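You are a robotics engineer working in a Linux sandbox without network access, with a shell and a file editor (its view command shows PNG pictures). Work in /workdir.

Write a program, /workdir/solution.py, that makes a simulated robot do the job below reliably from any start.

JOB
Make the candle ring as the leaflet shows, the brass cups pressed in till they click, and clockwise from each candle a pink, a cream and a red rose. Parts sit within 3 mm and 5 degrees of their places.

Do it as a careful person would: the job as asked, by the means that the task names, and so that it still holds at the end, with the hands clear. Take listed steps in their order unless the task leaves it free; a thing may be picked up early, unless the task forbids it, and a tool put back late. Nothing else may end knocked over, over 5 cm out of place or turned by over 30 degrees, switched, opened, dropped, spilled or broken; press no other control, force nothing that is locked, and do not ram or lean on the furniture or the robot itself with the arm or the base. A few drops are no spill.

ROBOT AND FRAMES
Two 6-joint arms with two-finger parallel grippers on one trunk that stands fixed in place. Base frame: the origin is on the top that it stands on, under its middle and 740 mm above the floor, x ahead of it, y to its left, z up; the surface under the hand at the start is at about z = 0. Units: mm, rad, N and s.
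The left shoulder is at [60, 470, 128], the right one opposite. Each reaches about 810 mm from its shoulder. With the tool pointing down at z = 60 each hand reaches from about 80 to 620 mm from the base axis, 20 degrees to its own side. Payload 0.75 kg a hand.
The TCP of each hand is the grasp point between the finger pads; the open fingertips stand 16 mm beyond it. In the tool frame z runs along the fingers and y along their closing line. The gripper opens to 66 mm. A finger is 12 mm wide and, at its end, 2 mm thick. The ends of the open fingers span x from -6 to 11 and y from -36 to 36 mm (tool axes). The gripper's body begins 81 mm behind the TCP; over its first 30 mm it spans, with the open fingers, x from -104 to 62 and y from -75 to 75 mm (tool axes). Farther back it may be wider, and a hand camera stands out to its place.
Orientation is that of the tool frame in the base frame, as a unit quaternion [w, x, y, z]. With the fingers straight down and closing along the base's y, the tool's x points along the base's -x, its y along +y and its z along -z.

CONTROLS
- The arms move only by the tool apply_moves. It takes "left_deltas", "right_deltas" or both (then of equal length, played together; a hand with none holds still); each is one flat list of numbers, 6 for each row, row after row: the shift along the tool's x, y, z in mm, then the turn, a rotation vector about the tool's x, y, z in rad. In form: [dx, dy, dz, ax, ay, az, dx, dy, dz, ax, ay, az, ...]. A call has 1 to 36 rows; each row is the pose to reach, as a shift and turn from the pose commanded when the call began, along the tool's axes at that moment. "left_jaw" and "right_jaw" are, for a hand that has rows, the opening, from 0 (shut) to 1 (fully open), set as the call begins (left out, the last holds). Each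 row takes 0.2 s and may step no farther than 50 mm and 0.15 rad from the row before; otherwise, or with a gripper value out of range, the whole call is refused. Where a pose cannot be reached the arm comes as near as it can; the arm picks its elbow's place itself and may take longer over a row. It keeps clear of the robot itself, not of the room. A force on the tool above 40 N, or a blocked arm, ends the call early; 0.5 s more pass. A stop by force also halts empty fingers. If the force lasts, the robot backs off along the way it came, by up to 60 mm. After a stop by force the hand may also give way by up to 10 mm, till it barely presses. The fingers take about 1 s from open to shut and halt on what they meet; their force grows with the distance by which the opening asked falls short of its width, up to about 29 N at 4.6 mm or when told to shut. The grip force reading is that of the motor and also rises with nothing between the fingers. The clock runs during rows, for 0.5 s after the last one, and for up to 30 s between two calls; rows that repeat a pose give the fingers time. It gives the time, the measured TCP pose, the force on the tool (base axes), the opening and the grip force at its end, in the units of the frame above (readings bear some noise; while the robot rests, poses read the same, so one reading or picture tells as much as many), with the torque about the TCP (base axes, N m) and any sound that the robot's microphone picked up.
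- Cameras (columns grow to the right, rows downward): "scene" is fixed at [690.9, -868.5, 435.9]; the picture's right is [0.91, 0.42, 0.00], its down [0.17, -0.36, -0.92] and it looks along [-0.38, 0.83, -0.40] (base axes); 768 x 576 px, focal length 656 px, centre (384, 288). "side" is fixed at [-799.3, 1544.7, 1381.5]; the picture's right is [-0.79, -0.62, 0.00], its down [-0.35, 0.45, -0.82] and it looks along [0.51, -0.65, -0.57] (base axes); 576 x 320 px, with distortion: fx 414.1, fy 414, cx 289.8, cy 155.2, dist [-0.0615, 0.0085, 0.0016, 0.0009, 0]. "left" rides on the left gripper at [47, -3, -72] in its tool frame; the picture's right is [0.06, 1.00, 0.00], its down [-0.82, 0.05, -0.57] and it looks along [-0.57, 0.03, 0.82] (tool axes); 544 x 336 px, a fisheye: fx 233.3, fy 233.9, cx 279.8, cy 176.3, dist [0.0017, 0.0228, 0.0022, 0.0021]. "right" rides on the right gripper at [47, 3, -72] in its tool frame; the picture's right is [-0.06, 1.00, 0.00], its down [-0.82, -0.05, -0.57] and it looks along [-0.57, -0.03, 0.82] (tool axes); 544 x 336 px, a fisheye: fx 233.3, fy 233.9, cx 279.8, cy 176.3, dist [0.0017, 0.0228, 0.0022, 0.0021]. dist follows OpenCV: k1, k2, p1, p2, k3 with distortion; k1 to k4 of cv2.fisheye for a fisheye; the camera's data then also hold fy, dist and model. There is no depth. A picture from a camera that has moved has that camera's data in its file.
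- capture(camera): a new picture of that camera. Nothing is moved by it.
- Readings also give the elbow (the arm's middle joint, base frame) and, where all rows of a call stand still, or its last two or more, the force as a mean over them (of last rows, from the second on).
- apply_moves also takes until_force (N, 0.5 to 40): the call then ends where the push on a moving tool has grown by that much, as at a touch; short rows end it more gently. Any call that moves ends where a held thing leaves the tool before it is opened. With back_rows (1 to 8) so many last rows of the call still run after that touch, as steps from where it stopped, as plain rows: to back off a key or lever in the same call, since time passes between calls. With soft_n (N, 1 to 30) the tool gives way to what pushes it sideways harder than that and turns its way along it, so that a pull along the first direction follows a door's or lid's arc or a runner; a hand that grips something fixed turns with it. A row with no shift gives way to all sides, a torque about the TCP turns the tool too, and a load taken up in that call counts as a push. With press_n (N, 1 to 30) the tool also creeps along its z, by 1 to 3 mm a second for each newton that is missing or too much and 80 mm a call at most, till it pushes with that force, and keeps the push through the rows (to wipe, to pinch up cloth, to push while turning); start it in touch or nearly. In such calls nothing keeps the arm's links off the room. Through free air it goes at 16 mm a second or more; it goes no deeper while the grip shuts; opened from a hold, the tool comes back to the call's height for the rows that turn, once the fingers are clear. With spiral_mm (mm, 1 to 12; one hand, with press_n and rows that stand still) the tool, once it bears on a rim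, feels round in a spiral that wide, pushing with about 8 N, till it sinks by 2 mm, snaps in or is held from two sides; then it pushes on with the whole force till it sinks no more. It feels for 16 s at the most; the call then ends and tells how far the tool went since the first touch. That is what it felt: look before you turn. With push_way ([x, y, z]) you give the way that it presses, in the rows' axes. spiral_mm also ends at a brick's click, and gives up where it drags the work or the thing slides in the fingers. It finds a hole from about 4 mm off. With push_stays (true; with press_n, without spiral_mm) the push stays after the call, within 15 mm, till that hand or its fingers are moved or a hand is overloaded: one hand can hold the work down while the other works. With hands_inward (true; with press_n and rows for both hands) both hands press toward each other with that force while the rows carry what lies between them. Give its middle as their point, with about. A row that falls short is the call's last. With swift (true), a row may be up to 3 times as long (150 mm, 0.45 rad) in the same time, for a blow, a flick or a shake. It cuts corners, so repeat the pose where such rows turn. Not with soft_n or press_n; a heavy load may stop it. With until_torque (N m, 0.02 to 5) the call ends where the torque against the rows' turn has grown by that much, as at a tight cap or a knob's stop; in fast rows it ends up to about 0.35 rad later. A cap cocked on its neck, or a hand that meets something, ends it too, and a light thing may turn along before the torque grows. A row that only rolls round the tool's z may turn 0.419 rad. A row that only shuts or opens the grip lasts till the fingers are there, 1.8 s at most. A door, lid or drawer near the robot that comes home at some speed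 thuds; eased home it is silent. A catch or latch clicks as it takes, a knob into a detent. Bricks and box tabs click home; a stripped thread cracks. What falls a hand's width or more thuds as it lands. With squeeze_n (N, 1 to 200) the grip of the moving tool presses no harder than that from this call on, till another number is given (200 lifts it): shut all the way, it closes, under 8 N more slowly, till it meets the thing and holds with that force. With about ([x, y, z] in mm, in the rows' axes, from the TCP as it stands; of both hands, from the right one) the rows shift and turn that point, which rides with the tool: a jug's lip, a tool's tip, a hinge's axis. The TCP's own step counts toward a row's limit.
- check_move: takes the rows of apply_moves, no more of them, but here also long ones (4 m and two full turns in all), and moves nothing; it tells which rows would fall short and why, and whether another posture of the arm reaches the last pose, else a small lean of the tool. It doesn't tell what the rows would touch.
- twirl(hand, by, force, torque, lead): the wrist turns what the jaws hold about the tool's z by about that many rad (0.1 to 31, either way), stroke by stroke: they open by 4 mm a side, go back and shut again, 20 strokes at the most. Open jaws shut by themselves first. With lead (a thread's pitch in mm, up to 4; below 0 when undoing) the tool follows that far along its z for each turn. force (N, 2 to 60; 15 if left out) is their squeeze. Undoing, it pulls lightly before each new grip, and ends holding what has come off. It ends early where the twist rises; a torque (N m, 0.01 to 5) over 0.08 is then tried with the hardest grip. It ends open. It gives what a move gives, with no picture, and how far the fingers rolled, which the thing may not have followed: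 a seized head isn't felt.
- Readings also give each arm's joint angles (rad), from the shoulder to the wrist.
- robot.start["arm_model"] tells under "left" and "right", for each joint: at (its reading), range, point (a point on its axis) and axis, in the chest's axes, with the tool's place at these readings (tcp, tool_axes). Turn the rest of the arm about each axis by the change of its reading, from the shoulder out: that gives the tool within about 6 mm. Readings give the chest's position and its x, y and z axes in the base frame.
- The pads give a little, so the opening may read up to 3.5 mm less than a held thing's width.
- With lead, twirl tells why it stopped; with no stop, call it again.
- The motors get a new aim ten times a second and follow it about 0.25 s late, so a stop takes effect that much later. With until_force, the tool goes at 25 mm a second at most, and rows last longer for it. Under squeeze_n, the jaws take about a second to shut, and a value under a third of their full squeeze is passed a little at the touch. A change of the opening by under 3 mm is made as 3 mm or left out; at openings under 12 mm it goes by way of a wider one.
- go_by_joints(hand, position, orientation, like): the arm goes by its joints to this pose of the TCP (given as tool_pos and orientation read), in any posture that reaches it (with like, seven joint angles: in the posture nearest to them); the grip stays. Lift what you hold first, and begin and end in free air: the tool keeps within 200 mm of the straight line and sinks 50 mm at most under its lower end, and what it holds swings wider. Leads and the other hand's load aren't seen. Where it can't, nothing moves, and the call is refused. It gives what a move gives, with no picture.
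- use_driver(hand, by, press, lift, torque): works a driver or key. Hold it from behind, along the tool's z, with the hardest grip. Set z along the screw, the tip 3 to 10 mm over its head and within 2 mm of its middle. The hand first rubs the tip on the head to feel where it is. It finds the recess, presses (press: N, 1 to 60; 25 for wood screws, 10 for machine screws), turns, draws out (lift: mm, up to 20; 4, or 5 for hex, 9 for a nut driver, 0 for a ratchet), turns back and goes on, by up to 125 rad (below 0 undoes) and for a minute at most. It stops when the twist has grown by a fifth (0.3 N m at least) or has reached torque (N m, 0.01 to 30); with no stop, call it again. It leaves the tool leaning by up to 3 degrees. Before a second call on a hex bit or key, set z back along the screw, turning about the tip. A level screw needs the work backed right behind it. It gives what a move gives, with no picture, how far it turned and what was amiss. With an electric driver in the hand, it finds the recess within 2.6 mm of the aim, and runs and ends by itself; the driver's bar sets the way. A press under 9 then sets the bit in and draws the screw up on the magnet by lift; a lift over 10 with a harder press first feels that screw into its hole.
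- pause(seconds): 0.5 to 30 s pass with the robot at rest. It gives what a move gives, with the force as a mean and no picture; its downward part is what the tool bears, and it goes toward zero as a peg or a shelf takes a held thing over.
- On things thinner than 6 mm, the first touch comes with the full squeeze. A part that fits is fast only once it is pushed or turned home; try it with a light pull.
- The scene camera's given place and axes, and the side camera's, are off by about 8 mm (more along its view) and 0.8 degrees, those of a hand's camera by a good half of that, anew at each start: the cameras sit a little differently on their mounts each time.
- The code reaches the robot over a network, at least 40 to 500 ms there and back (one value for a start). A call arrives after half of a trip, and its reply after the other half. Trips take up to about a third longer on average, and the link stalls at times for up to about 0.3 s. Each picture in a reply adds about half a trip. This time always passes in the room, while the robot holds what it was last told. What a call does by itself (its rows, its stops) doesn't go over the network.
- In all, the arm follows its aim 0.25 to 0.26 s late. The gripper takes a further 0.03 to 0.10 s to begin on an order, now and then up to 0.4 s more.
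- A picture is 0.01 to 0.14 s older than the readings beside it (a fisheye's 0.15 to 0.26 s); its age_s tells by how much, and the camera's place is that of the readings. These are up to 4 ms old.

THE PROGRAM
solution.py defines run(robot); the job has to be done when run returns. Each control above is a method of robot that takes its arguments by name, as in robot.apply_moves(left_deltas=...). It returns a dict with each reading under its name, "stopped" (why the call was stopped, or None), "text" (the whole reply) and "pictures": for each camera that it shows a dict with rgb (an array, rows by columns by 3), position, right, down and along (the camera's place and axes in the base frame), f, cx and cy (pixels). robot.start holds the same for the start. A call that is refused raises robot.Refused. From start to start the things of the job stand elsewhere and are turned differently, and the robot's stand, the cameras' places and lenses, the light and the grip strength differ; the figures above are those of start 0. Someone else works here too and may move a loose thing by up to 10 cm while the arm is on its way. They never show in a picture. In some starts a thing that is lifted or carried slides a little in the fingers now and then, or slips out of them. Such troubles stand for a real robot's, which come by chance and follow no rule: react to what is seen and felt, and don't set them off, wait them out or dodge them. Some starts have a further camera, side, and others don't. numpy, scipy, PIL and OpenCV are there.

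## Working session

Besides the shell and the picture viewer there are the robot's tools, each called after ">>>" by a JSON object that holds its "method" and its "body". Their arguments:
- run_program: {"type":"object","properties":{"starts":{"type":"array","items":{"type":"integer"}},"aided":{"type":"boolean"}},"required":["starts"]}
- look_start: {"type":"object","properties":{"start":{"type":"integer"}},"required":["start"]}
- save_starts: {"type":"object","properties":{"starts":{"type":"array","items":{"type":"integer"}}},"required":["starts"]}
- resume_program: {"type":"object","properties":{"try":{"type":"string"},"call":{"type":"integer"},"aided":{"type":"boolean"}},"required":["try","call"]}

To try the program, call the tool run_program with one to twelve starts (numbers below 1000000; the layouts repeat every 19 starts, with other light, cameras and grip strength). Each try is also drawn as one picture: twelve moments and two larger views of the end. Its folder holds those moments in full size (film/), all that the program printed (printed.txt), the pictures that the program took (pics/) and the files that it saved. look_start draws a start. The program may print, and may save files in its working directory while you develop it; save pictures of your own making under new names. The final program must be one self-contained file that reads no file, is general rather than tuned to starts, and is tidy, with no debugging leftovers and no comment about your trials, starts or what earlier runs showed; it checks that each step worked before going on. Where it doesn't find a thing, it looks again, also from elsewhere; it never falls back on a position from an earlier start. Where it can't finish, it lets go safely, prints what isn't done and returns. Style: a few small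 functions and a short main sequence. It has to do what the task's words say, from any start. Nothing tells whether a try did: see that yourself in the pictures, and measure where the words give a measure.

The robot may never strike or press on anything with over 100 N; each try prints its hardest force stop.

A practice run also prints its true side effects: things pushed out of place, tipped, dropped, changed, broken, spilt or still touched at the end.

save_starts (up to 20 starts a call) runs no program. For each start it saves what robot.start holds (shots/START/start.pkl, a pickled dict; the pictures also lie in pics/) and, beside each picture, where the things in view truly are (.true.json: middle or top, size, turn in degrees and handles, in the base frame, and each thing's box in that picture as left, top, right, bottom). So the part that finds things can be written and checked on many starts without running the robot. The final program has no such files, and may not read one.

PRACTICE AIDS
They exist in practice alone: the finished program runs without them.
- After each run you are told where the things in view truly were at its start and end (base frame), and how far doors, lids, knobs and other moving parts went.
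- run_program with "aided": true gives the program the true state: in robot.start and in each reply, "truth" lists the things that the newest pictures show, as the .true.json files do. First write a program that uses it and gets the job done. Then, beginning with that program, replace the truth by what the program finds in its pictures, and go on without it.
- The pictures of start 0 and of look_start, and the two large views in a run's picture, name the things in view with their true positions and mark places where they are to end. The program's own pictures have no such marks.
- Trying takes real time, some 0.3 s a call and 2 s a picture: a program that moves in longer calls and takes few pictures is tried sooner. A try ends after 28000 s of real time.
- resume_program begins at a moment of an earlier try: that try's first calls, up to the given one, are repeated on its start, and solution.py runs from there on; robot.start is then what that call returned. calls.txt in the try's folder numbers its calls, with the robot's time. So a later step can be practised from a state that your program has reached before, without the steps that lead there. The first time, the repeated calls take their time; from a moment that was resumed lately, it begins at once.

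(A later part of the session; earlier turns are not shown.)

```bash
cd /workdir/dev && ls && wc -l m*.py && cat mk.sh && cat m0_head.py m1_arm.py
```

```text
a2.py
base.py
bodymodel.py
bound.pkl
c1.py
c2.py
c3.py
c4.py
c5.py
c6.py
c7.py
cam.py
e1.py
e10.py
e11.py
e12.py
e2.py
e3.py
e4.py
e5.py
e6.py
e7.py
e8.py
e9.py
ed.py
evalsee.py
explib.py
fit1.py
fit2.py
holes.py
hv.py
hv2.py
k1.py
k2.py
k3.py
ld.py
m0_head.py
m1_arm.py
m2_ring.py
m3_fit.py
m3z_kinds.py
m4_room.py
m5_see.py
m6_bench.py
m7_work.py
m8_main.py
mk.sh
o1.txt
o2.txt
old
ortho.py
p1.py
p2.py
plan_hand.py
plan_scan.py
plan_survey.py
plot.py
pr.py
q1.py
q10.py
q11.py
q12.py
q13.py
q14.py
q15.py
q16.py
q17.py
q18.py
q2.py
q3.py
q4.py
q5.py
q6.py
q7.py
q8.py
q9.py
recal.pkl
recal.py
seen
sh.py
sheet.py
t.py
t2.py
t3.py
t4.py
t5.py
tr.py
truthpts.pkl
x_col.py
x_exp.py
x_log.py
x_phys.py
  204 m0_head.py
  189 m1_arm.py
  109 m2_ring.py
   74 m3_fit.py
   39 m3z_kinds.py
   87 m4_room.py
  164 m5_see.py
  149 m6_bench.py
  315 m7_work.py
   57 m8_main.py
 1387 total
cd /workdir/dev; cat m0_head.py m1_arm.py m2_ring.py m3_fit.py m3z_kinds.py m4_room.py m5_see.py m6_bench.py m7_work.py m8_main.py x_log.py $1 > ../solution.py; python -m pyflakes ../solution.py 2>/dev/null; python -c "compile(open('../solution.py').read(),'s','exec')"
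from itertools import product

import cv2
import numpy as np
from scipy import ndimage
from scipy.optimize import least_squares
from scipy.signal import fftconvolve
from scipy.spatial.distance import cdist
from scipy.spatial.transform import Rotation

EX, EY, EZ = np.eye(3)
inv = np.linalg.inv
norm = np.linalg.norm


class Trouble(Exception):
    pass


class Record:
    def __init__(self, **fields):
        self.__dict__.update(fields)


def unit(v):
    return np.asarray(v, float) / norm(v)


def rot(v):
    return cv2.Rodrigues(np.asarray(v, float))[0]


def rotvec(R):
    return Rotation.from_matrix(R).as_rotvec()


def pose(R, p):
    T = np.eye(4)
    T[:3, :3], T[:3, 3] = R, p
    return T


def motion(d):
    return pose(rot(d[3:]), d[:3])


def delta(A, B):
    D = inv(A) @ B
    return np.r_[D[:3, 3], rotvec(D[:3, :3])]


def shifted(T, v):
    return pose(T[:3, :3], T[:3, 3] + v)


def drawn_back(T, distance):
    return shifted(T, -distance * T[:3, 2])


def carry(T, points):
    return np.asarray(points, float) @ T[:3, :3].T + T[:3, 3]


def ramp(x, low, high):
    return np.clip((x - low) / (high - low), 0, 1)


def heading(angle):
    return np.stack([np.cos(angle), np.sin(angle), 0 * angle], -1)


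def spot(x, y, turn=0.0):
    return pose(rot(EZ * turn), [x, y, 0])


def along(p, axis, up=EZ):
    """A frame at p with its z along the axis and its x as near to up as can be."""
    axis = unit(axis)
    x = unit(up - axis * (axis @ up) + np.cross(axis, EY) * 1e-6)
    return pose(np.c_[x, np.cross(axis, x), axis], p)


def tool(p, azimuth=0.0, tilt=0.0, roll=0.0):
    """Tool pose whose fingers lean by tilt toward azimuth, the camera under them."""
    return pose(rot(EZ * azimuth) @ rot(EY * (np.pi - tilt)) @ rot(EZ * roll), p)


SIDE = {"left": 1.0, "right": -1.0}
JOINT_LOW = np.array([-2.9, -1.7, 0.1, -2.9, 0.15, -2.9])
JOINT_HIGH = np.array([2.9, 1.17, 3.0, 2.9, 2.14, 2.9])
UPPER_ARM, FOREARM, HAND = np.array([59.55, 0.0, 300.0]), 300.0, 199.7


def shoulder(side):
    return np.array([60.0, 470.0 * SIDE[side], 128.0])


def chain(side, q):
    """Tool pose, joint axes and the points shoulder, elbow and wrist."""
    s = -SIDE[side]
    R1 = rot(EZ * s * q[0])
    R2 = R1 @ rot(EY * q[1])
    R3 = R2 @ rot(EY * q[2])
    R4 = R3 @ rot(EZ * s * q[3])
    R5 = R4 @ rot(EY * q[4])
    R6 = R5 @ rot(EZ * s * q[5])
    elbow = shoulder(side) + R2 @ UPPER_ARM
    wrist = elbow + R3[:, 2] * FOREARM
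    axes = np.array([s * EZ, R1[:, 1], R1[:, 1], s * R3[:, 2], R4[:, 1], s * R5[:, 2]])
    return pose(R6, wrist + R6[:, 2] * HAND), axes, np.array([shoulder(side), elbow, wrist])


def fk(side, q):
    return chain(side, q)[0]


def ik(side, T):
    s = -SIDE[side]
    w = T[:3, 3] - T[:3, 2] * HAND - shoulder(side)
    a, b, d = norm(UPPER_ARM), FOREARM, norm(w)
    yaw = np.arctan2(w[1], w[0])
    upper = np.arctan2(np.hypot(w[0], w[1]), w[2]) - np.arccos(np.clip((a * a + d * d - b * b) / (2 * a * d), -1, 1))
    fore = upper + np.pi - np.arccos(np.clip((a * a + b * b - d * d) / (2 * a * b), -1, 1))
    lean = upper - np.arctan2(UPPER_ARM[0], UPPER_ARM[2])
    M = (rot(EZ * yaw) @ rot(EY * fore)).T @ T[:3, :3]
    return np.array([s * yaw, lean, fore - lean, s * np.arctan2(M[1, 2], M[0, 2]),
                     np.arccos(np.clip(M[2, 2], -1, 1)), s * np.arctan2(M[2, 1], -M[2, 0])])


def within_limits(q):
    return q[2] > 0.45 and np.all(q > JOINT_LOW) and np.all(q < JOINT_HIGH)


# Hue, its leeway (both in degrees) and the least and greatest saturation, with the table as neutral.
COLOURS = {"rosy": (-27, 33, .17, 9), "cream": (76, 20, .06, .27), "brass": (76, 21, .19, 9), "green": (106, 12, .2, 9),
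           "leaf": (137, 19, .14, 9), "wood": (52, 24, .07, .3)}


class View:
    """A hand camera's picture, with the camera's true pose T."""

    def __init__(self, picture):
        self.rgb = picture["rgb"]
        self.f = np.array([picture["f"], picture["fy"]])
        self.centre = np.array([picture["cx"], picture["cy"]])
        self.k = picture["dist"]
        U, _, V = np.linalg.svd(np.array([picture["right"], picture["down"], picture["along"]]).T)
        self.T = self.read = pose(U @ V, picture["position"])

    def bend(self, a):
        b = a * a
        return a * (1 + b * (self.k[0] + b * (self.k[1] + b * (self.k[2] + b * self.k[3]))))

    def pixels(self, points, T=None):
        T = self.T if T is None else T
        C = (points - T[:3, 3]) @ T[:3, :3]
        r = np.hypot(C[..., 0], C[..., 1]) + 1e-9
        return C[..., :2] * (self.bend(np.arctan2(r, C[..., 2])) / r)[..., None] * self.f + self.centre

    def rays(self, uv):
        m = (np.asarray(uv, float) - self.centre) / self.f
        r = np.hypot(m[..., 0], m[..., 1]) + 1e-9
        angles = np.linspace(0, 1.6, 800)
        a = np.interp(r, self.bend(angles), angles)
        return np.concatenate([m * (np.sin(a) / r)[..., None], np.cos(a)[..., None]], -1) @ self.T[:3, :3].T

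    def sample(self, image, points):
        uv = self.pixels(points.reshape(-1, 3)).astype(np.float32)
        rows = np.pad(uv, [(0, -len(uv) % 256), (0, 0)]).reshape(-1, 256, 2)
        values = cv2.remap(image, rows, None, cv2.INTER_LINEAR).reshape(rows.size // 2, -1)
        return values[:len(uv)].reshape(points.shape[:-1] + image.shape[2:])

    def maps(self, *names):
        """How much each pixel shows each of the named things, from 0 to 1."""
        tint, level = self.arm.tint, float(self.arm.level)
        r, g, b = cv2.split(np.minimum(self.rgb / tint, 255 / tint.max()).astype(np.float32) / level)
        strength, hue = cv2.cartToPolar((r - g) / (r + g + 1 / 16), (g - b) / (g + b + 1 / 16), angleInDegrees=True)
        return np.dstack([self.map(name, g, b, np.maximum(r, g), hue, strength) for name in names]).astype(np.float32)

    def map(self, name, *planes):
        g, b, light, hue, strength = planes
        if name == "light":
            return 2.5 * np.log(light + .2)
        if name == "wax":
            return 6 * np.log(g + b + .4)
        if name == "stem":
            return cv2.morphologyEx(self.map("green", *planes), cv2.MORPH_TOPHAT, np.ones((17, 17)))
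        if name == "white":
            return np.clip(28 * (b - g) / (g + b + .005), -1, 1) * ramp(strength, .12, .08) * ramp(light, .35, .5)
        if name == "scene":
            return np.maximum(ramp(light, .25, .33), ramp(strength, .12, .2)) * (1 - self.arm.fingers * (self.gap > 62))
        if name == "clear":
            return self.map("scene", *planes) * (1 - cv2.dilate(self.map("green", *planes) - self.map("stem", *planes), np.ones((3, 3))))
        if name.startswith("not "):
            return 1 - self.map(name[4:], *planes)
        middle, leeway, low, high = COLOURS[name]
        return (ramp(abs((hue - middle + 180) % 360 - 180), leeway + 5, leeway - 5)
                * ramp(strength, low * .65, low * 1.35) * ramp(strength, high * 1.15, high * .85))


def grid(centre, half, step, z):
    a = np.arange(-half, half + step / 2, step)
    X, Y = np.meshgrid(centre[0] + a, centre[1] - a)
    return np.stack([X, Y, np.full_like(X, z)], -1)


ERROR_SPREAD = np.r_[np.radians([.5, .5, .5, 3.5, 2, 3]), np.radians([.05, .08, .2, .15]),
                     4, 4, 7, np.radians([.4, .4, .4]), 5, 2, 1, np.radians([.25, .25, .25])]
STIFFNESS = np.array([100, 250, 300, 125, 125, 100])
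JOINT_SETS = np.array(list(np.ndindex(*[2] * 6)))


def gravity_load(side, q):
    """Torque of the arm's weight on the shoulder, elbow, forearm and wrist joints, in N m."""
    T, axes, (base, elbow, wrist) = chain(side, q)
    hand, fore = carry(T, [-12, 0, -110]), (elbow + wrist) / 2
    levers = [.8 * .7 * (elbow - base) + .75 * (fore - base) + .7 * (hand - base),
              .75 * (fore - elbow) + .7 * (hand - elbow), .7 * (hand - wrist), .7 * (hand - wrist)]
    return np.array([.00981 * (a[1] * d[0] - a[0] * d[1]) for a, d in zip(axes[1:5], levers)])


class Arm:
    """One arm, commanded in true poses."""

    def __init__(self, link, side):
        self.link, self.side = link, side
        self.error = np.zeros(len(ERROR_SPREAD))
        self.held = None
        self.aim = self.reading()
        self.mount = inv(self.aim) @ View(link.last["pictures"][side]).read

    def reading(self):
        w, x, y, z = self.link.last[self.side + "_orientation"]
        return pose(Rotation.from_quat([x, y, z, w]).as_matrix(), self.link.last[self.side + "_tool_pos"])

    def joints(self):
        return ik(self.side, self.reading())

    def gap(self):
        return self.link.last[self.side + "_finger_gap"]

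    def stand(self, error):
        centre = pose(np.eye(3), shoulder(self.side))
        return centre @ motion(error[16:22]) @ inv(centre)

    def bent(self, load, error):
        return error[:6] + np.r_[0, error[6:10] * load, 0]

    def true_pose(self, q):
        return self.stand(self.error) @ fk(self.side, q + self.bent(gravity_load(self.side, q), self.error))

    def joints_for(self, T):
        q = ik(self.side, inv(self.stand(self.error)) @ T)
        return q - self.bent(gravity_load(self.side, q), self.error)

    def here(self):
        return self.true_pose(self.joints())

    def jacobian(self, q, point):
        T, axes, (base, elbow, wrist) = chain(self.side, q)
        return np.c_[np.cross(axes, carry(T, point) - [base, base, elbow, wrist, wrist, wrist]), axes].T

    def poses(self, view, error):
        """Where the tool and the camera were when the picture was taken, given the arm's errors."""
        T = self.stand(error) @ fk(self.side, view.q + self.bent(view.load, error))
        return T, T @ self.mount @ motion(error[10:16])

    def locate(self, view):
        view.tool, view.T = self.poses(view, self.error)

    def look(self):
        self.link.call("pause", seconds=.8)
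        view = View(self.link.call("capture", camera=self.side)["pictures"][self.side])
        view.arm, view.gap = self, self.gap()
        view.q = ik(self.side, view.read @ inv(self.mount))
        view.load = gravity_load(self.side, view.q)
        self.locate(view)
        return view

    def sync(self):
        """Give the arm an absolute aim, so that the commanded pose is known exactly."""
        self.aim = self.reading()
        x, y, z, w = Rotation.from_matrix(self.aim[:3, :3]).as_quat()
        self.link.call("go_by_joints", hand=self.side, position=self.aim[:3, 3].tolist(), orientation=[w, x, y, z],
                       like=self.link.last[self.side + "_joint angles"])

    def send(self, aims, jaw=None, **options):
        """Play joint aims as rows, split where a step would be too long."""
        rows = []
        for q in aims:
            A, B = rows[-1] if rows else self.aim, fk(self.side, q)
            d = delta(A, B)
            n = int(max(norm(d[:3]) / 48, norm(d[3:]) / .145)) + 1
            rows += [A @ motion(d * k / n) for k in range(1, n + 1)]
        if jaw is not None:
            options[self.side + "_jaw"] = float(np.clip(jaw / 66, 0, 1))
        for k in range(0, len(rows), 36):
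            part = rows[k:k + 36]
            options[self.side + "_deltas"] = np.concatenate([delta(self.aim, T) for T in part]).tolist()
            reply = self.link.call("apply_moves", **options)
            self.aim = part[-1]
            if reply["stopped"] or "out of reach" in reply["text"]:
                self.sync()
            if reply["stopped"]:
                self.held = None if "left the tool" in reply["stopped"] else self.held
                raise Trouble(f"the {self.side} arm stopped: {reply['stopped']}")

    def aim_for(self, q, way):
        """The aim that holds the joints at q against sag and, moving the given way, friction."""
        load = gravity_load(self.side, q)
        sag = np.array([0, 4 + 3 * load[0], 5, 8 * load[2], 2 + 8 * load[3], 0]) / 1000
        band = np.array([2.5, 8.5 + 1.7 * abs(load[0]), 7.5, 3, 3.5, 3]) / 1000
        return q - sag + way * band

    def follow(self, path, extra=0, **options):
        """Run along a joint path and come to rest at its end."""
        ways = np.clip(np.diff(path, axis=0, prepend=[self.joints()]) / 3e-4, -1, 1)
        aims = [self.aim_for(q, way) + extra for q, way in zip(path, ways)]
        self.send([*aims, aims[-1], self.aim_for(path[-1], np.zeros(6))], **options)

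    def settle(self, T, point=(0, 0, 0), within=1.0, upright=.4, tries=6):
        """Correct till a point that rides with the tool is where the pose T would put it."""
        weights, trim = np.array([1, 1, upright, 35, 35, 35]), np.zeros((2, 6))
        for _ in range(tries):
            q, now = self.joints(), self.here()
            miss = np.r_[carry(T, point) - carry(now, point), now[:3, :3] @ delta(now, T)[3:]] * weights
            if _ > 4: note("   settle", miss / weights * [1, 1, 1, 57, 57, 57])
            if norm(miss) < within:
                break
            J = self.jacobian(q, point) * weights[:, None]
            steps = [np.linalg.solve((J * used).T @ (J * used) + 64 * np.eye(6), (J * used).T @ miss) for used in JOINT_SETS]
            step = min(steps, key=lambda s: norm(miss - J @ s) ** 2 + norm(J * (s != 0) * .0015) ** 2)
            if not step.any():
                break
            ways = np.array([step < 0, step > 0])
            self.follow([q + step], extra=(trim * ways).sum(0))
            trim += .7 * ways * np.clip(q + step - self.joints(), -.004, .004)

    def push_down(self, T, point, force):
        """Aim at the pose T, and beyond it by as much as the soft joints yield under this force."""
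        q = self.joints_for(T)
        torque = self.jacobian(q, point)[2] * -force / 1000
        aim, now = self.aim_for(q, np.clip(torque * 5, -1, 1)) + torque / STIFFNESS, ik(self.side, self.aim)
        self.send([now + (aim - now) * share for share in (.25, .5, .75, 1, 1, 1)])

    def swing(self, *stops, **options):
        """Go by the joints through the given joint positions."""
        path = [self.joints()]
        for a, b in zip([path[0], *stops], stops):
            n = int(max(np.abs(b - a).max() / .13, norm((fk(self.side, a) - fk(self.side, b))[:3, 3]) / 40)) + 2
            path += [a + (b - a) * (1 - np.cos(np.pi * k / n)) / 2 for k in range(1, n + 1)]
        self.follow(path[1:], **options)

    def grip(self, gap, **options):
        """Set the jaw and wait till the fingers have stopped."""
        for _ in range(4):
            before = self.gap()
            self.link.call("apply_moves", **{self.side + "_deltas": [0.0] * 6, self.side + "_jaw": gap / 66}, **options)
            if abs(self.gap() - gap) < 1.5 or abs(self.gap() - before) < 1:
                break
        return self.gap()

    def line(self, *stops, step=25):
        """Go in straight lines through the given poses."""
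        path = []
        for A, B in zip([self.here(), *stops], stops):
            d = delta(A, B)
            n = int(max(norm(d[:3]) / step, norm(d[3:]) / .1)) + 1
            path += [self.joints_for(A @ motion(d * k / n)) for k in range(1, n + 1)]
        self.follow(path)

    def back_off(self, distance):
        """Draw the hand back along its fingers, as far as the joints allow."""
        for far in range(distance, 0, -8):
            if within_limits(self.joints_for(T := drawn_back(self.here(), far))):
                return self.line(T, step=15)


class Link:
    """The robot, with its last readings kept."""

    def __init__(self, robot):
        self.robot, self.last, self.clicks = robot, robot.start, 0

    def call(self, name, **arguments):
        try:
            reply = getattr(self.robot, name)(**arguments)
        except self.robot.Refused as refusal:
            raise Trouble(f"refused: {refusal}")
        if "time" in reply:
            self.last = reply
            self.clicks += any("snap" in line or "click" in line for line in reply["text"].splitlines() if "heard" in line)
        return reply
```

```bash
cd /workdir/dev && cat m6_bench.py m7_work.py m8_main.py
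```

```text
VIEWPOINTS = [(300, 160, 260, -2.2, .3), (170, 50, 250, -1.9, -.2), (320, 40, 190, -1.2, .1), (400, 0, 200, -1.0, .45),
              (250, 110, 260, -1.2, .1), (330, 120, 230, -.7, -.1), (190, 90, 220, -.5, -.4), (200, 70, 220, .7, -.3),
              (450, 240, 190, .7, -.3), (480, 190, 200, 1.2, -.5), (210, 170, 200, .5, -.5), (220, 250, 190, -1.0, -.4),
              (260, 60, 200, -2.0, -.1), (180, 160, 190, -2.4, 0), (240, 450, 200, -1.8, -.4), (380, 440, 220, -1.8, -.4),
              (460, 420, 200, -1.5, -.4), (320, 410, 280, -2.7, -.5), (230, 480, 250, -1.7, -.6), (390, 420, 300, .8, -.1)]
ROBOT = [solid(spot(0, 0), 0, 200, 54)] + [solid(spot(58, y), 0, *size) for y in (470, -470) for size in ((170, 70), (86, 95, (25, 17)))]
TURNS = np.arange(24) * np.pi / 12


class Bench:
    """The arms, and what is known of the things before them."""

    def __init__(self, robot):
        link = Link(robot)
        self.arms = left, right = Arm(link, "left"), Arm(link, "right")
        left.other, right.other = right, left
        self.ring, self.loose, self.placed, self.failures, self.misses = None, [], [], [], []
        self.furniture = [solid(spot(0, 0), 0, 125, 3000), solid(pose(rot(EY * .5), [500, 190, 0]), 0, 350, 0, (3, 300))]
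        self.doubt = np.eye(2 * len(ERROR_SPREAD))
        self.random = np.random.default_rng(1)

    def seat(self, kind, hole):
        return Record(kind=kind, T=along(hole_at(self.ring, hole) + EZ * kind.seat, -EZ), score=1)

    def room(self, arm, floor=45, but=None, other_at=None):
        parts = self.loose + [self.seat(*step) for step in self.placed]
        solids = [solid(part.T, *size) for part in parts if part is not but for size in part.kind.bulk]
        if self.ring is not None:
            solids.append(solid(spot(*self.ring), 0, RING_TOP, 26, hollow=94))
        return Room([solid(spot(0, 0), -200, floor, 3000), *ROBOT, *self.furniture, *solids], arm.other, other_at)

    def go(self, arm, T, jaw=None):
        self.room(arm, other_at=()).travel(arm, T, jaw)

    def park(self, arm):
        T = tool([290, 400 * SIDE[arm.side], 270])
        if norm(delta(arm.here(), T)[:3]) > 30:
            self.go(arm, T)

    def look_at(self, arm, p, way, slant, distance=150, other_at=()):
        """A picture of the point from a free place, at about this slant from the vertical, along or against the way."""
        room, options = self.room(arm, other_at=other_at), []
        for turn, zenith, far in product(TURNS, slant + np.array([0, -.2, .15, -.45]), distance + np.array([0, 40, 90])):
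            sight = heading(turn) * np.sin(zenith) - EZ * np.cos(zenith)
            T = tool(p - sight * far, turn, zenith - .35) @ pose(np.eye(3), -arm.mount[:3, 3])
            free = min(room.distance(p - sight * np.arange(45, far, 15)[:, None]).min(), 12)
            worth = 2 * free + 20 * abs(heading(turn) @ way) - 25 * abs(zenith - slant) - far / 12 + self.random.random()
            options.append(Record(poses=[T], gap=66, worth=worth - norm(T[:3, 3] - shoulder(arm.side)) / 100, enough=25))
        best = room.choose(arm, options)
        if best.room < 8:
            raise Trouble("no place to look from")
        self.go(arm, best.poses[0], jaw=66)
        return arm.look()

    def survey(self, shake=0):
        """Look at the whole table with both hands, and find everything on it."""
        views = []
        for arm in self.arms:
            self.park(arm.other)
            s, room = SIDE[arm.side], self.room(arm, 125, other_at=())
            for x, y, z, turn, tilt in VIEWPOINTS + self.random.normal(size=(len(VIEWPOINTS), 5)) * [12, 12, 0, .15, .05] * shake:
                T = tool([x, y * s, z], turn * s, tilt)
                if room.choose(arm, [Record(poses=[T], gap=66, worth=0, enough=20)]).room > 8:
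                    room.travel(arm, T, jaw=66)
                    views.append(arm.look())
            self.park(arm)
            balance(arm, views)
        if not (self.fit_ring(views, *find_empty_ring(views)) if self.ring is None else self.track_ring(views)):
            raise Trouble("the ring is not to be seen")
        self.take_stock(views)

    def take_stock(self, views):
        rack = solid(find_plate(views, "white", RACK, 45), 0, RACK[2], 0, RACK[:2])
        block, leaflet = find_plate(views, "wood", BLOCK, 90), find_plate(views, "white", LEAFLET, 45, Room([rack]))
        self.furniture = [rack, solid(block, 0, BLOCK[2], 0, BLOCK[:2]), solid(spot(leaflet[0, 3] + 395, 0), 0, 900, 0, (200, 2000)),
                          solid(leaflet @ motion([-21, 0, 0, 0, .52, 0]) @ spot(50, 0), 0, 330, 0, (53, 215))]
        taken = [middle(self.seat(*step)) for step in self.placed]
        found, self.loose = find_parts(views, *TABLE, block, self.loose), []
        for part in found:
            missing = 3 - sum(kind is part.kind for kind in [*(kind for kind, _ in self.placed), *(part.kind for part in self.loose)])
            if all(norm(middle(part) - p) > 28 for p in taken) and part.score > (.3 if missing > 0 else .8):
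                self.loose.append(part)
        note("loose", *[f"{part.kind.name} {middle(part).round()} {part.score:.2f};" for part in self.loose])

    def misses_at(self, part):
        return sum(norm(middle(part) - p) < 25 for p in self.misses)

    def kinds_at(self, hole):
        return [kind for kind, k in self.placed if k == hole]

    def landmark(self, view, p, hole):
        """Where the picture shows this hole, by its rim or its cup."""
        if norm(view.T[:3, 3] - p) > 340 or unit(view.T[:3, 3] - p)[2] < .45:
            return None
        if not self.kinds_at(hole):
            return rim_centre(view, p)
        if CUP in self.kinds_at(hole):
            brass = turned((-28, 13.5), (-26.5, 13.6), (-15 * (COLLAR in self.kinds_at(hole)), 13.1))
            T, agree, _ = fit_outline([view], [piece("brass", brass)], along(p, -EZ), [5, 5, .01, .001, .001, .001], (5, 3, 2, 1.5))
            return T[:3, 3] if agree > .45 else None

    def search_ring(self, views):
        """The ring's rough pose, from the pattern of its holes and of the parts in them."""
        points = grid(self.ring, 250, 2, RING_TOP)
        moss, light = vote(views, ["green", "light"], points)
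        kernel = annulus(5, 7) - np.pad(annulus(0, 3.5), 4)
        empty, dark = np.maximum(cv2.filter2D(moss, -1, kernel), 0), ramp(cv2.filter2D(light, -1, kernel), -.3, .1)
        images = [empty * (1 - dark if hole % 4 else dark) for hole in range(12)]
        for kind, hole in self.placed:
            if kind.spike:
                images[hole] = cv2.filter2D(vote(views, [kind.colour], points + EZ * (kind.seat + 22))[0], -1, annulus(0, 6))
        best = (0, self.ring)
        for turn in self.ring[2] + np.arange(-105, 105) * .03:
            steps = np.round(hole_at([0, 0, turn], np.arange(12)) / 2).astype(int)
            score = sum(np.roll(image, (y, -x), (0, 1)) for image, (x, y, _) in zip(images, steps)) - .1 * abs(turn - self.ring[2])
            best = max(best, (score.max(), np.r_[points.reshape(-1, 3)[score.argmax(), :2], turn]), key=lambda found: found[0])
        return best[1]

    def fit_ring(self, views, ring, marks, least=2):
        """Take over the ring's pose and the arms' errors that suit the marks, if enough of them agree."""
        if len(marks) < least:
            return False
        ring, errors, doubt, misses = adjust(self.arms, self.doubt, ring, marks)
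        note("   ring", least, "".join("%x" % hole for _, hole, _ in marks[:16]), self.ring is not None and (ring - self.ring) * [1, 1, 100], "miss", misses[:16].round(1))
        if np.mean(misses < 2) < .6 or len({hole for (_, hole, _), miss in zip(marks, misses) if miss < 2}) < least:
            return False
        self.ring, self.doubt = ring, doubt
        self.arms[0].error, self.arms[1].error = errors
        for view in views:
            view.arm.locate(view)
        return True

    def marks(self, views, ring):
        return [(view, hole, p) for view in views for hole in range(12) if (p := self.landmark(view, hole_at(ring, hole), hole)) is not None]

    def track_ring(self, views, hole=None):
        """Follow the ring, which lies loose; tells whether two of its holes, or the one that matters, were seen."""
        marks = self.marks(views, self.ring)
        return (self.fit_ring(views, self.ring, marks, 2 - any(k == hole for _, k, _ in marks))
                or self.fit_ring(views, ring := self.search_ring(views), self.marks(views, ring), 3))

    def overview(self, arm):
        """Two pictures of the whole ring, which is found anew in them."""
        views = [self.look_at(arm, np.r_[self.ring[:2], RING_TOP], way, .3, 230) for way in (EX, EY)]
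        if not self.track_ring(views):
            raise Trouble("the ring is not to be seen")
        return views


SLANTS = (.3, .45, .6, .8)
HOVER = 55


def grip_pose(hold, slant, pad, roll=0.0, twist=0.0):
    """The tool in a part's frame: slanting from the part's axis toward its x, the camera on the tip's side unless twisted."""
    return pose(rot(EZ * roll) @ rot(-EY * slant) @ rot(EZ * twist), -EZ * hold) @ pose(np.eye(3), [-2.5, 0, -pad])


def axis_frame(T, up=EZ):
    return along(T[:3, 3], T[:3, 2], up)


def holding(held, frame):
    """The tool's pose that puts the held part at this frame, with the hand on the side of its x."""
    return frame @ inv(axis_frame(held.T, -EZ))


def slant_of(held):
    return np.arctan2(held.T[0, 2], held.T[2, 2])


def show_pose(arm):
    s = SIDE[arm.side]
    return holding(arm.held, along([220, 23 * s, 205], heading(-2.1 * s)))


def leanings(T, pivot, axis):
    """The pose, and the same tipped about an axis through the pivot."""
    for angle in (0, .3, -.3, .6, -.6):
        yield pose(rot(axis * angle), pivot) @ shifted(T, -pivot)


def over_hole(held, p, turn, height, shift=0, lean=0):
    """The tool's pose that holds the part this high over p, shifted and leaning along the fingers' closing line."""
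    across = heading(turn + np.pi / 2)
    return holding(held, along(p + EZ * height + across * shift, -EZ - across * lean, heading(turn)))


def plan_placing(bench, arm, held, hole):
    kind, p, options = held.kind, hole_at(bench.ring, hole), []
    for turn, spare in product(TURNS, (7, 4)):
        T, edge = over_hole(held, p, turn, kind.release), over_hole(held, p, turn, kind.entry, *kind.way_in[0, 1:])
        options.append(Record(poses=[T, drawn_back(T, 30), drawn_back(T, 65), edge, over_hole(held, p, turn, kind.entry + HOVER)],
                              turn=turn, gap=2 * (kind.radius + spare), enough=spare + 3,
                              worth=heading(turn) @ unit(shoulder(arm.side) - p) + bench.random.random()))
    return bench.room(arm, 0).choose(arm, options)


def ease_of_placing(bench, arm, kind, hole):
    """For each slant of the grip, how well the arm can set the part in: 0 at best, under -5 if it had better not."""
    plans = {slant: plan_placing(bench, arm, Record(kind=kind, T=inv(grip_pose(kind.hold, slant, kind.pads[0]))), hole) for slant in SLANTS}
    doubt = 4 * bench.failures.count((arm, kind, hole))
    return {slant: min(plan.room - 9, 0) - plan.strain - 10 * abs(slant - .6) - doubt for slant, plan in plans.items()}


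def plan_grasp(bench, arm, part, ease, near=None):
    """The best grip on a loose part, given the ease of placing it; near is a tool pose to keep close to."""
    kind, frame, options = part.kind, axis_frame(part.T), []
    slants = SLANTS + ((1.0, 1.2, 1.4, 1.57, 1.75, 1.95) if kind.stem else ())
    for slant, roll, flip, skew in product(slants, TURNS, (0, 1), kind.skews):
        T = frame @ grip_pose(0, slant, 0, roll, np.pi * flip + skew)
        tilt, aside = np.arccos(np.clip(-T[2, 2], -1, 1)), skew != 0 or flip and not kind.stem
        worth = max(ease[slant] if slant in SLANTS and not flip else max(ease.values()) - 3, -9 - 4 * (slant < 1.1))
        worth -= 4 * tilt + 4 * T[2, 1] ** 2 + flip + 3 * aside + 2 * abs(skew) + (0 if near is None else 3 * norm(delta(near, T)[3:]))
        worth += (.5 + 2 * bench.misses_at(part)) * bench.random.random()
        for pad, spare in product(kind.pads, (9, 6, 3.5)) if tilt < 1.1 else ():
            T, gap = frame @ grip_pose(kind.hold, slant, pad, roll, np.pi * flip + skew), 2 * (kind.radius + spare)
            if carry(T, [(x, y * gap / 2, 16) for x in (-2, 7) for y in (-1, 1)])[:, 2].min() > 0:
                poses = [T, drawn_back(T, 25), drawn_back(T, 65), shifted(T, EZ * 35), shifted(T, EZ * 85)]
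                options.append(Record(poses=poses, part=part, gap=gap, aside=aside, worth=worth - .4 * (pad - kind.pads[0]), enough=spare))
    return bench.room(arm, -4, part).choose(arm, options)


def has_hold(arm, kind):
    return -9 < arm.gap() - 2 * kind.radius < 4


def pick(bench, kind, ease):
    """Take up the part of this kind that is easiest to get at; returns the plan that was carried out."""
    plans = [plan_grasp(bench, arm, part, ease[arm]) for part in bench.loose if part.kind is kind for arm in bench.arms]
    plans = [plan for plan in plans if plan.room > -6]
    if not plans:
        raise Trouble(f"no {kind.name} is in sight and reach")
    plan = max(plans, key=lambda plan: plan.merit + 20 * min(plan.part.score, .9) - 8 * bench.misses_at(plan.part))
    arm, part, across = plan.arm, plan.part, plan.poses[0][:3, 1]
    needed = min(.35 * part.score, .45) * arm.trust ** .5 * .7 ** bench.misses_at(part)
    bench.misses.append(middle(part))
    bench.park(arm.other)
    side = bench.look_at(arm, middle(part), across, .7)
    bench.go(arm, plan.poses[2], jaw=plan.gap)
    found = fit_part([side, arm.look()], kind, leanings(part.T, middle(part), across) if kind.spike else [part.T], kind.play)
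    note("  pick", arm.side, middle(part), "room %.1f gap %.0f" % (plan.room, plan.gap), "shown", found.shown, "change", delta(part.T, found.T), "needed %.2f" % needed, "aside", plan.aside)
    part.T = found.T
    if found.shown.mean() < needed or found.shown[1] < needed / 3:
        raise Trouble(f"a {kind.name} is not where it was")
    if (plan := plan_grasp(bench, arm, part, ease[arm], plan.poses[0])).room < -6:
        raise Trouble(f"a {kind.name} is out of reach")
    take(bench, arm, part, plan)
    bench.misses.pop()
    return plan


def take(bench, arm, part, plan):
    T, close, far, lifted, high = plan.poses
    bench.go(arm, far, jaw=plan.gap)
    for stop in (close, T):
        arm.line(stop, step=12)
        arm.settle(stop, within=1.0 if plan.room < 6 else 1.6)
    note("    at", delta(T, arm.here()), "room %.1f gap %.0f" % (plan.room, plan.gap))
    if norm(delta(T, arm.here())[:3]) < 6:
        arm.grip(0, squeeze_n=part.kind.squeeze)
    note("    gap", arm.gap())
    if not has_hold(arm, part.kind):
        raise Trouble(f"the fingers missed a {part.kind.name}")
    arm.held = Record(kind=part.kind, T=inv(arm.here()) @ part.T, views=[])
    arm.held.T[1, 3] -= middle(arm.held)[1]
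    bench.loose.remove(part)
    arm.line(lifted, step=8)
    arm.line(high)


def measure(arm, views):
    """Find how the held part sits in the fingers; tells whether it was clearly seen, and as in its earlier pictures."""
    held, kind, hand, spread = arm.held, arm.held.kind, views[0].tool, [6, 6, 6, .2, .2, .1]
    if not has_hold(arm, kind):
        raise Trouble(f"a {kind.name} has left the fingers")
    T = hand @ held.T
    slid = [T @ pose(np.eye(3), EZ * far) for far in np.arange(9, .36 * kind.length, 9)]
    found = fit_part(views, kind, [*leanings(T, hand[:3, 3], hand[:3, 1]), *slid], spread)
    note("    measure", found.agree, "change", delta(T, found.T), "held", (inv(hand) @ found.T)[:3, 3], "%.2f" % slant_of(held))
    least = max(found.agree.mean() - .2, .35)
    if held.views:
        for view, place in held.views:
            view.T = hand @ place
        found = fit_part(views + [view for view, _ in held.views], kind, [T], spread)
        note("    joint", found.agree, "change", delta(T, found.T))
    if clear := found.agree[:2].mean() > least and found.agree.min() > .15:
        held.T = inv(hand) @ found.T
    return clear


def show(bench, arm):
    """Hold the part up before both cameras."""
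    bench.go(arm, show_pose(arm))
    side = bench.look_at(arm.other, carry(arm.here(), arm.held.T[:3, 3]), arm.here()[:3, 1], 1.2, 140)
    views, arm.held.views = [arm.look(), side], []
    if measure(arm, views):
        arm.held.views = [(view, inv(views[0].tool) @ view.T) for view in views]
    return bool(arm.held.views)


def hand_over(giver, taker, T, part, squeeze, width, opening):
    """The taker moves in to the pose T and grips the part; if it has it, the giver lets go and backs off."""
    taker.line(T, step=15)
    taker.settle(T, within=1.5)
    before, gap = taker.gap(), taker.grip(0, squeeze_n=squeeze)
    note("    hand_over", taker.side, gap)
    if max(2, width - 9) < gap < width + 4:
        giver.held, taker.held = None, Record(kind=part.kind, T=inv(taker.here()) @ part.T, views=[])
    free = taker if giver.held else giver
    free.grip(opening if free is giver else before)
    free.back_off(50)
    return free is giver


def regrip(bench, arm, slant):
    """Change the grip to this slant, while the other hand holds the part by its lower end."""
    kind, other = arm.held.kind, arm.other
    arm.line(show_pose(arm))
    part, width = Record(kind=kind, T=axis_frame(arm.here() @ arm.held.T)), 2 * kind.bulk[-1][2]
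    vise = part.T @ grip_pose(-kind.stem, 2.37, 7, -SIDE[arm.side] * np.pi / 2)
    bench.go(other, drawn_back(vise, 40), jaw=width + 16)
    if not hand_over(arm, other, vise, part, 15, width, 2 * kind.radius + 21):
        return
    grip = grip_pose(kind.hold, slant, kind.pads[0])
    for _ in range(2):
        bench.go(arm, drawn_back(part.T @ grip, 50))
        found = fit_part([arm.look()], kind, [part.T], [2, 2, 2, .06, .06, .01])
        note("    regrip", found.agree, delta(part.T, found.T))
        part.T = axis_frame(found.T)
        if hand_over(other, arm, part.T @ grip, part, kind.squeeze, 2 * kind.radius, width + 24):
            return
    raise Trouble(f"the grip on a {kind.name} could not be changed")


def grip_suits(held):
    """Whether the part sits squarely in the fingers, and so that they stay clear of the ring."""
    kind = held.kind
    x, _, z = carry(inv(axis_frame(held.T, -EZ)), [2.5, 0, kind.pads[0]])
    return .2 < slant_of(held) < .95 and abs(held.T[1, 2]) < .2 and abs(x) < 8 and -z > kind.hold - 2 - kind.length / 7


def press(arm, T):
    """Push the held cup home, harder and harder till it clicks."""
    for force in (8, 13, 18, 23, 28, 33):
        clicked = arm.link.clicks
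        arm.push_down(T, arm.held.T[:3, 3], force)
        note("    press", force, delta(T @ arm.held.T, arm.here() @ arm.held.T), arm.link.last[arm.side + "_ft_force"], arm.link.clicks)
        if clicked:
            break
    arm.follow([arm.joints()])
    return arm.link.clicks > 0


def lies_at(views, kind, T, within):
    """Whether the pictures show the part at the pose T."""
    found = fit_part(views, kind, [T], [4, 4, 4 if kind is not CANDLE else 2, .08, .08, .3])
    off = middle(found) - middle(Record(kind=kind, T=T))
    note("    offset", found.shown, off, found.T[:2, 2])
    return found.shown.max() > (.22 if kind is COLLAR else .38) and norm(off) < within


def insert(bench, arm, hole, plan, nudge):
    """Set the held part into its hole under the other hand's camera; tells whether it went in."""
    held, kind, other, p = arm.held, arm.held.kind, arm.other, hole_at(bench.ring, hole)

    def above(*station):
        return over_hole(held, hole_at(bench.ring, hole) + nudge, plan.turn, *station)

    def watch():
        return bench.look_at(other, p + EZ * (kind.entry - kind.spike + HOVER / 2), plan.poses[0][:3, 1], .85, other_at=plan.poses)

    if not (in_sight := bench.track_ring([watch()], hole)):
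        bench.overview(other)
        watch()
    if norm(hole_at(bench.ring, hole) - p) > 8:
        return False
    bench.go(arm, above(kind.entry + HOVER))
    views = [arm.look(), other.look()]
    if bench.track_ring(views, hole) < in_sight or norm(hole_at(bench.ring, hole) - p) > 10 or not (measure(arm, views) and grip_suits(held)):
        return False
    first, *way_in = [above(*station) for station in kind.way_in + [kind.entry, 0, 0]]
    arm.line(first, step=12)
    arm.settle(first, carry(held.T, EZ * kind.spike), .6)
    arm.link.clicks, held.views = 0, []
    for stops, slack in ((way_in, 5.5), ([above(kind.release)], 12 if kind is CUP else 8)):
        arm.line(*stops, step=3)
        lag = (arm.here() @ held.T - stops[-1] @ held.T)[:3, 3]
        note("    lag", lag)
        if lag[2] > slack:
            break
    else:
        if press(arm, above(0)) if kind is CUP else lies_at([arm.look(), other.look()], kind, above(kind.release) @ held.T, 6):
            arm.grip(plan.gap)
            arm.held = None
            arm.back_off(60)
            return True
    arm.line(above(kind.entry + HOVER), step=8)
    return False


def lay_aside(bench, arm):
    """Leave the held part on a free spot of the table that both arms reach."""
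    bench.park(arm.other)
    kind, options, spots = arm.held.kind, [], lattice((90, -400, 15), (520, 400, 15), 20).reshape(-1, 3)
    worths = np.minimum(bench.room(arm, -200).distance(spots), 75) + 8 * bench.random.random(len(spots))
    worths -= cdist(spots, [shoulder(side) for side in SIDE]).max(1) / 6
    for k, turn, pitch in product(np.argsort(-worths)[:60], TURNS, kind.rests):
        T = spot(0, 0, turn) @ motion([0, 0, 0, 0, pitch, 0]) @ spot(0, 0, np.pi) @ pose(np.eye(3), EZ * (kind.length - kind.spike) / 2)
        T = holding(arm.held, shifted(T, spots[k] - EZ * (13.5 + min(carry(T, p.points)[..., 2].min() for p in kind.pieces))))
        options.append(Record(poses=[T, shifted(T, EZ * 75), drawn_back(T, 65)], gap=2 * kind.radius + 18, enough=10,
                              worth=worths[k] - 40 * abs(pitch - kind.rests[0]) - norm(ik(arm.side, T)[3::2])))
    plan = bench.room(arm, -4).choose(arm, options)
    if plan.room < -5:
        raise Trouble(f"there is no place for a {kind.name}")
    bench.go(arm, plan.poses[1])
    arm.line(plan.poses[0], step=12)
    arm.settle(plan.poses[0], within=2, upright=1)
    arm.grip(plan.gap)
    bench.loose.append(Record(kind=kind, T=arm.here() @ arm.held.T, score=1))
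    note("  put down", middle(bench.loose[-1]))
    arm.held = None
    arm.line(plan.poses[2])


def check_seat(bench, arm, kind, hole, views):
    """Strike a part off that neither these pictures nor two closer ones show in its seat."""
    if not lies_at(views, kind, bench.seat(kind, hole).T, 6):
        bench.park(arm.other)
        views = [bench.look_at(arm, middle(bench.seat(kind, hole)), way, .6) for way in (EX, EY)]
        bench.track_ring(views, hole)
        if not lies_at(views, kind, bench.seat(kind, hole).T, 7):
            bench.placed.remove((kind, hole))
            bench.loose.append(bench.seat(kind, hole))
            raise Trouble(f"a {kind.name} does not sit in its place")


def install(bench, kind, hole):
    """Fetch a part and set it in; if this arm can't do that, lay it where the other one can take it."""
    ease = {arm: ease_of_placing(bench, arm, kind, hole) for arm in bench.arms}
    note("  ease", *[np.array([*e.values()]) for e in ease.values()])
    grasp = pick(bench, kind, ease)
    arm, regrips = grasp.arm, 0
    suited = max(ease[arm].values()) > min(-5, max(ease[arm.other].values()) - 3)
    for attempt in range(7 if suited and not grasp.aside else 0):
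        if (kind.spike or kind.stem and attempt > 1) and not show(bench, arm):
            continue
        plan = plan_placing(bench, arm, arm.held, hole)
        if not grip_suits(arm.held) or plan.room < (0 if kind.stem and not regrips else -4):
            if not kind.stem or regrips > 1:
                break
            regrip(bench, arm, max(ease[arm], key=ease[arm].get))
            regrips += 1
        elif insert(bench, arm, hole, plan, bench.random.normal(size=3) * [.4, .4, 0] * max(attempt - regrips - 1, 0)):
            bench.placed.append((kind, hole))
            views = [arm.look(), arm.other.look()]
            bench.track_ring(views, hole)
            if kind is not CUP:
                check_seat(bench, arm, kind, hole, views)
            return
    bench.failures.append((arm, kind, None if grasp.aside else hole))
    lay_aside(bench, arm)


def clear_hands(bench):
    """Draw an empty hand away, and leave on the table what a hand still holds."""
    for arm in sorted(bench.arms, key=lambda arm: bool(arm.held)):
        if arm.held and arm.gap() > 2:
            arm.line(shifted(arm.here(), EZ * np.clip(150 - arm.here()[2, 3], 0, 60)))
            lay_aside(bench, arm)
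        elif arm.gap() < 62:
            arm.held = None
            arm.grip(min(arm.gap() + 14, 66))
            arm.back_off(50)
        bench.park(arm)


def check_ring(bench):
    """Look over the roses and candles of the finished ring with both hands."""
    views = []
    for arm in bench.arms:
        bench.park(arm.other)
        views += bench.overview(arm)
    for kind, hole in STEPS[6:]:
        note(kind.name, hole)
        check_seat(bench, arm, kind, hole, best_views(views, middle(bench.seat(kind, hole)), 4))


def steps_left(bench):
    return [step for step in STEPS if step not in bench.placed]


def make_ring(bench, attempt):
    clear_hands(bench)
    bench.survey(shake=attempt > 0)
    while steps_left(bench) and len(bench.failures) < 16:
        install(bench, *steps_left(bench)[0])
    if not steps_left(bench):
        check_ring(bench)


def succeeds(action, *arguments):
    try:
        action(*arguments)
        return True
    except (Trouble, ValueError, cv2.error) as trouble:
        print("Trouble:", trouble)
        if not isinstance(trouble, Trouble): note(traceback.format_exc())
        return False


def run(robot):
    bench = Bench(robot)
    for arm in bench.arms:
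        arm.sync()
    any(succeeds(make_ring, bench, attempt) for attempt in range(7))
    any(succeeds(clear_hands, bench) for _ in range(3))
    for kind, hole in steps_left(bench):
        print(f"Not done: the {kind.name} in hole {hole}")
```

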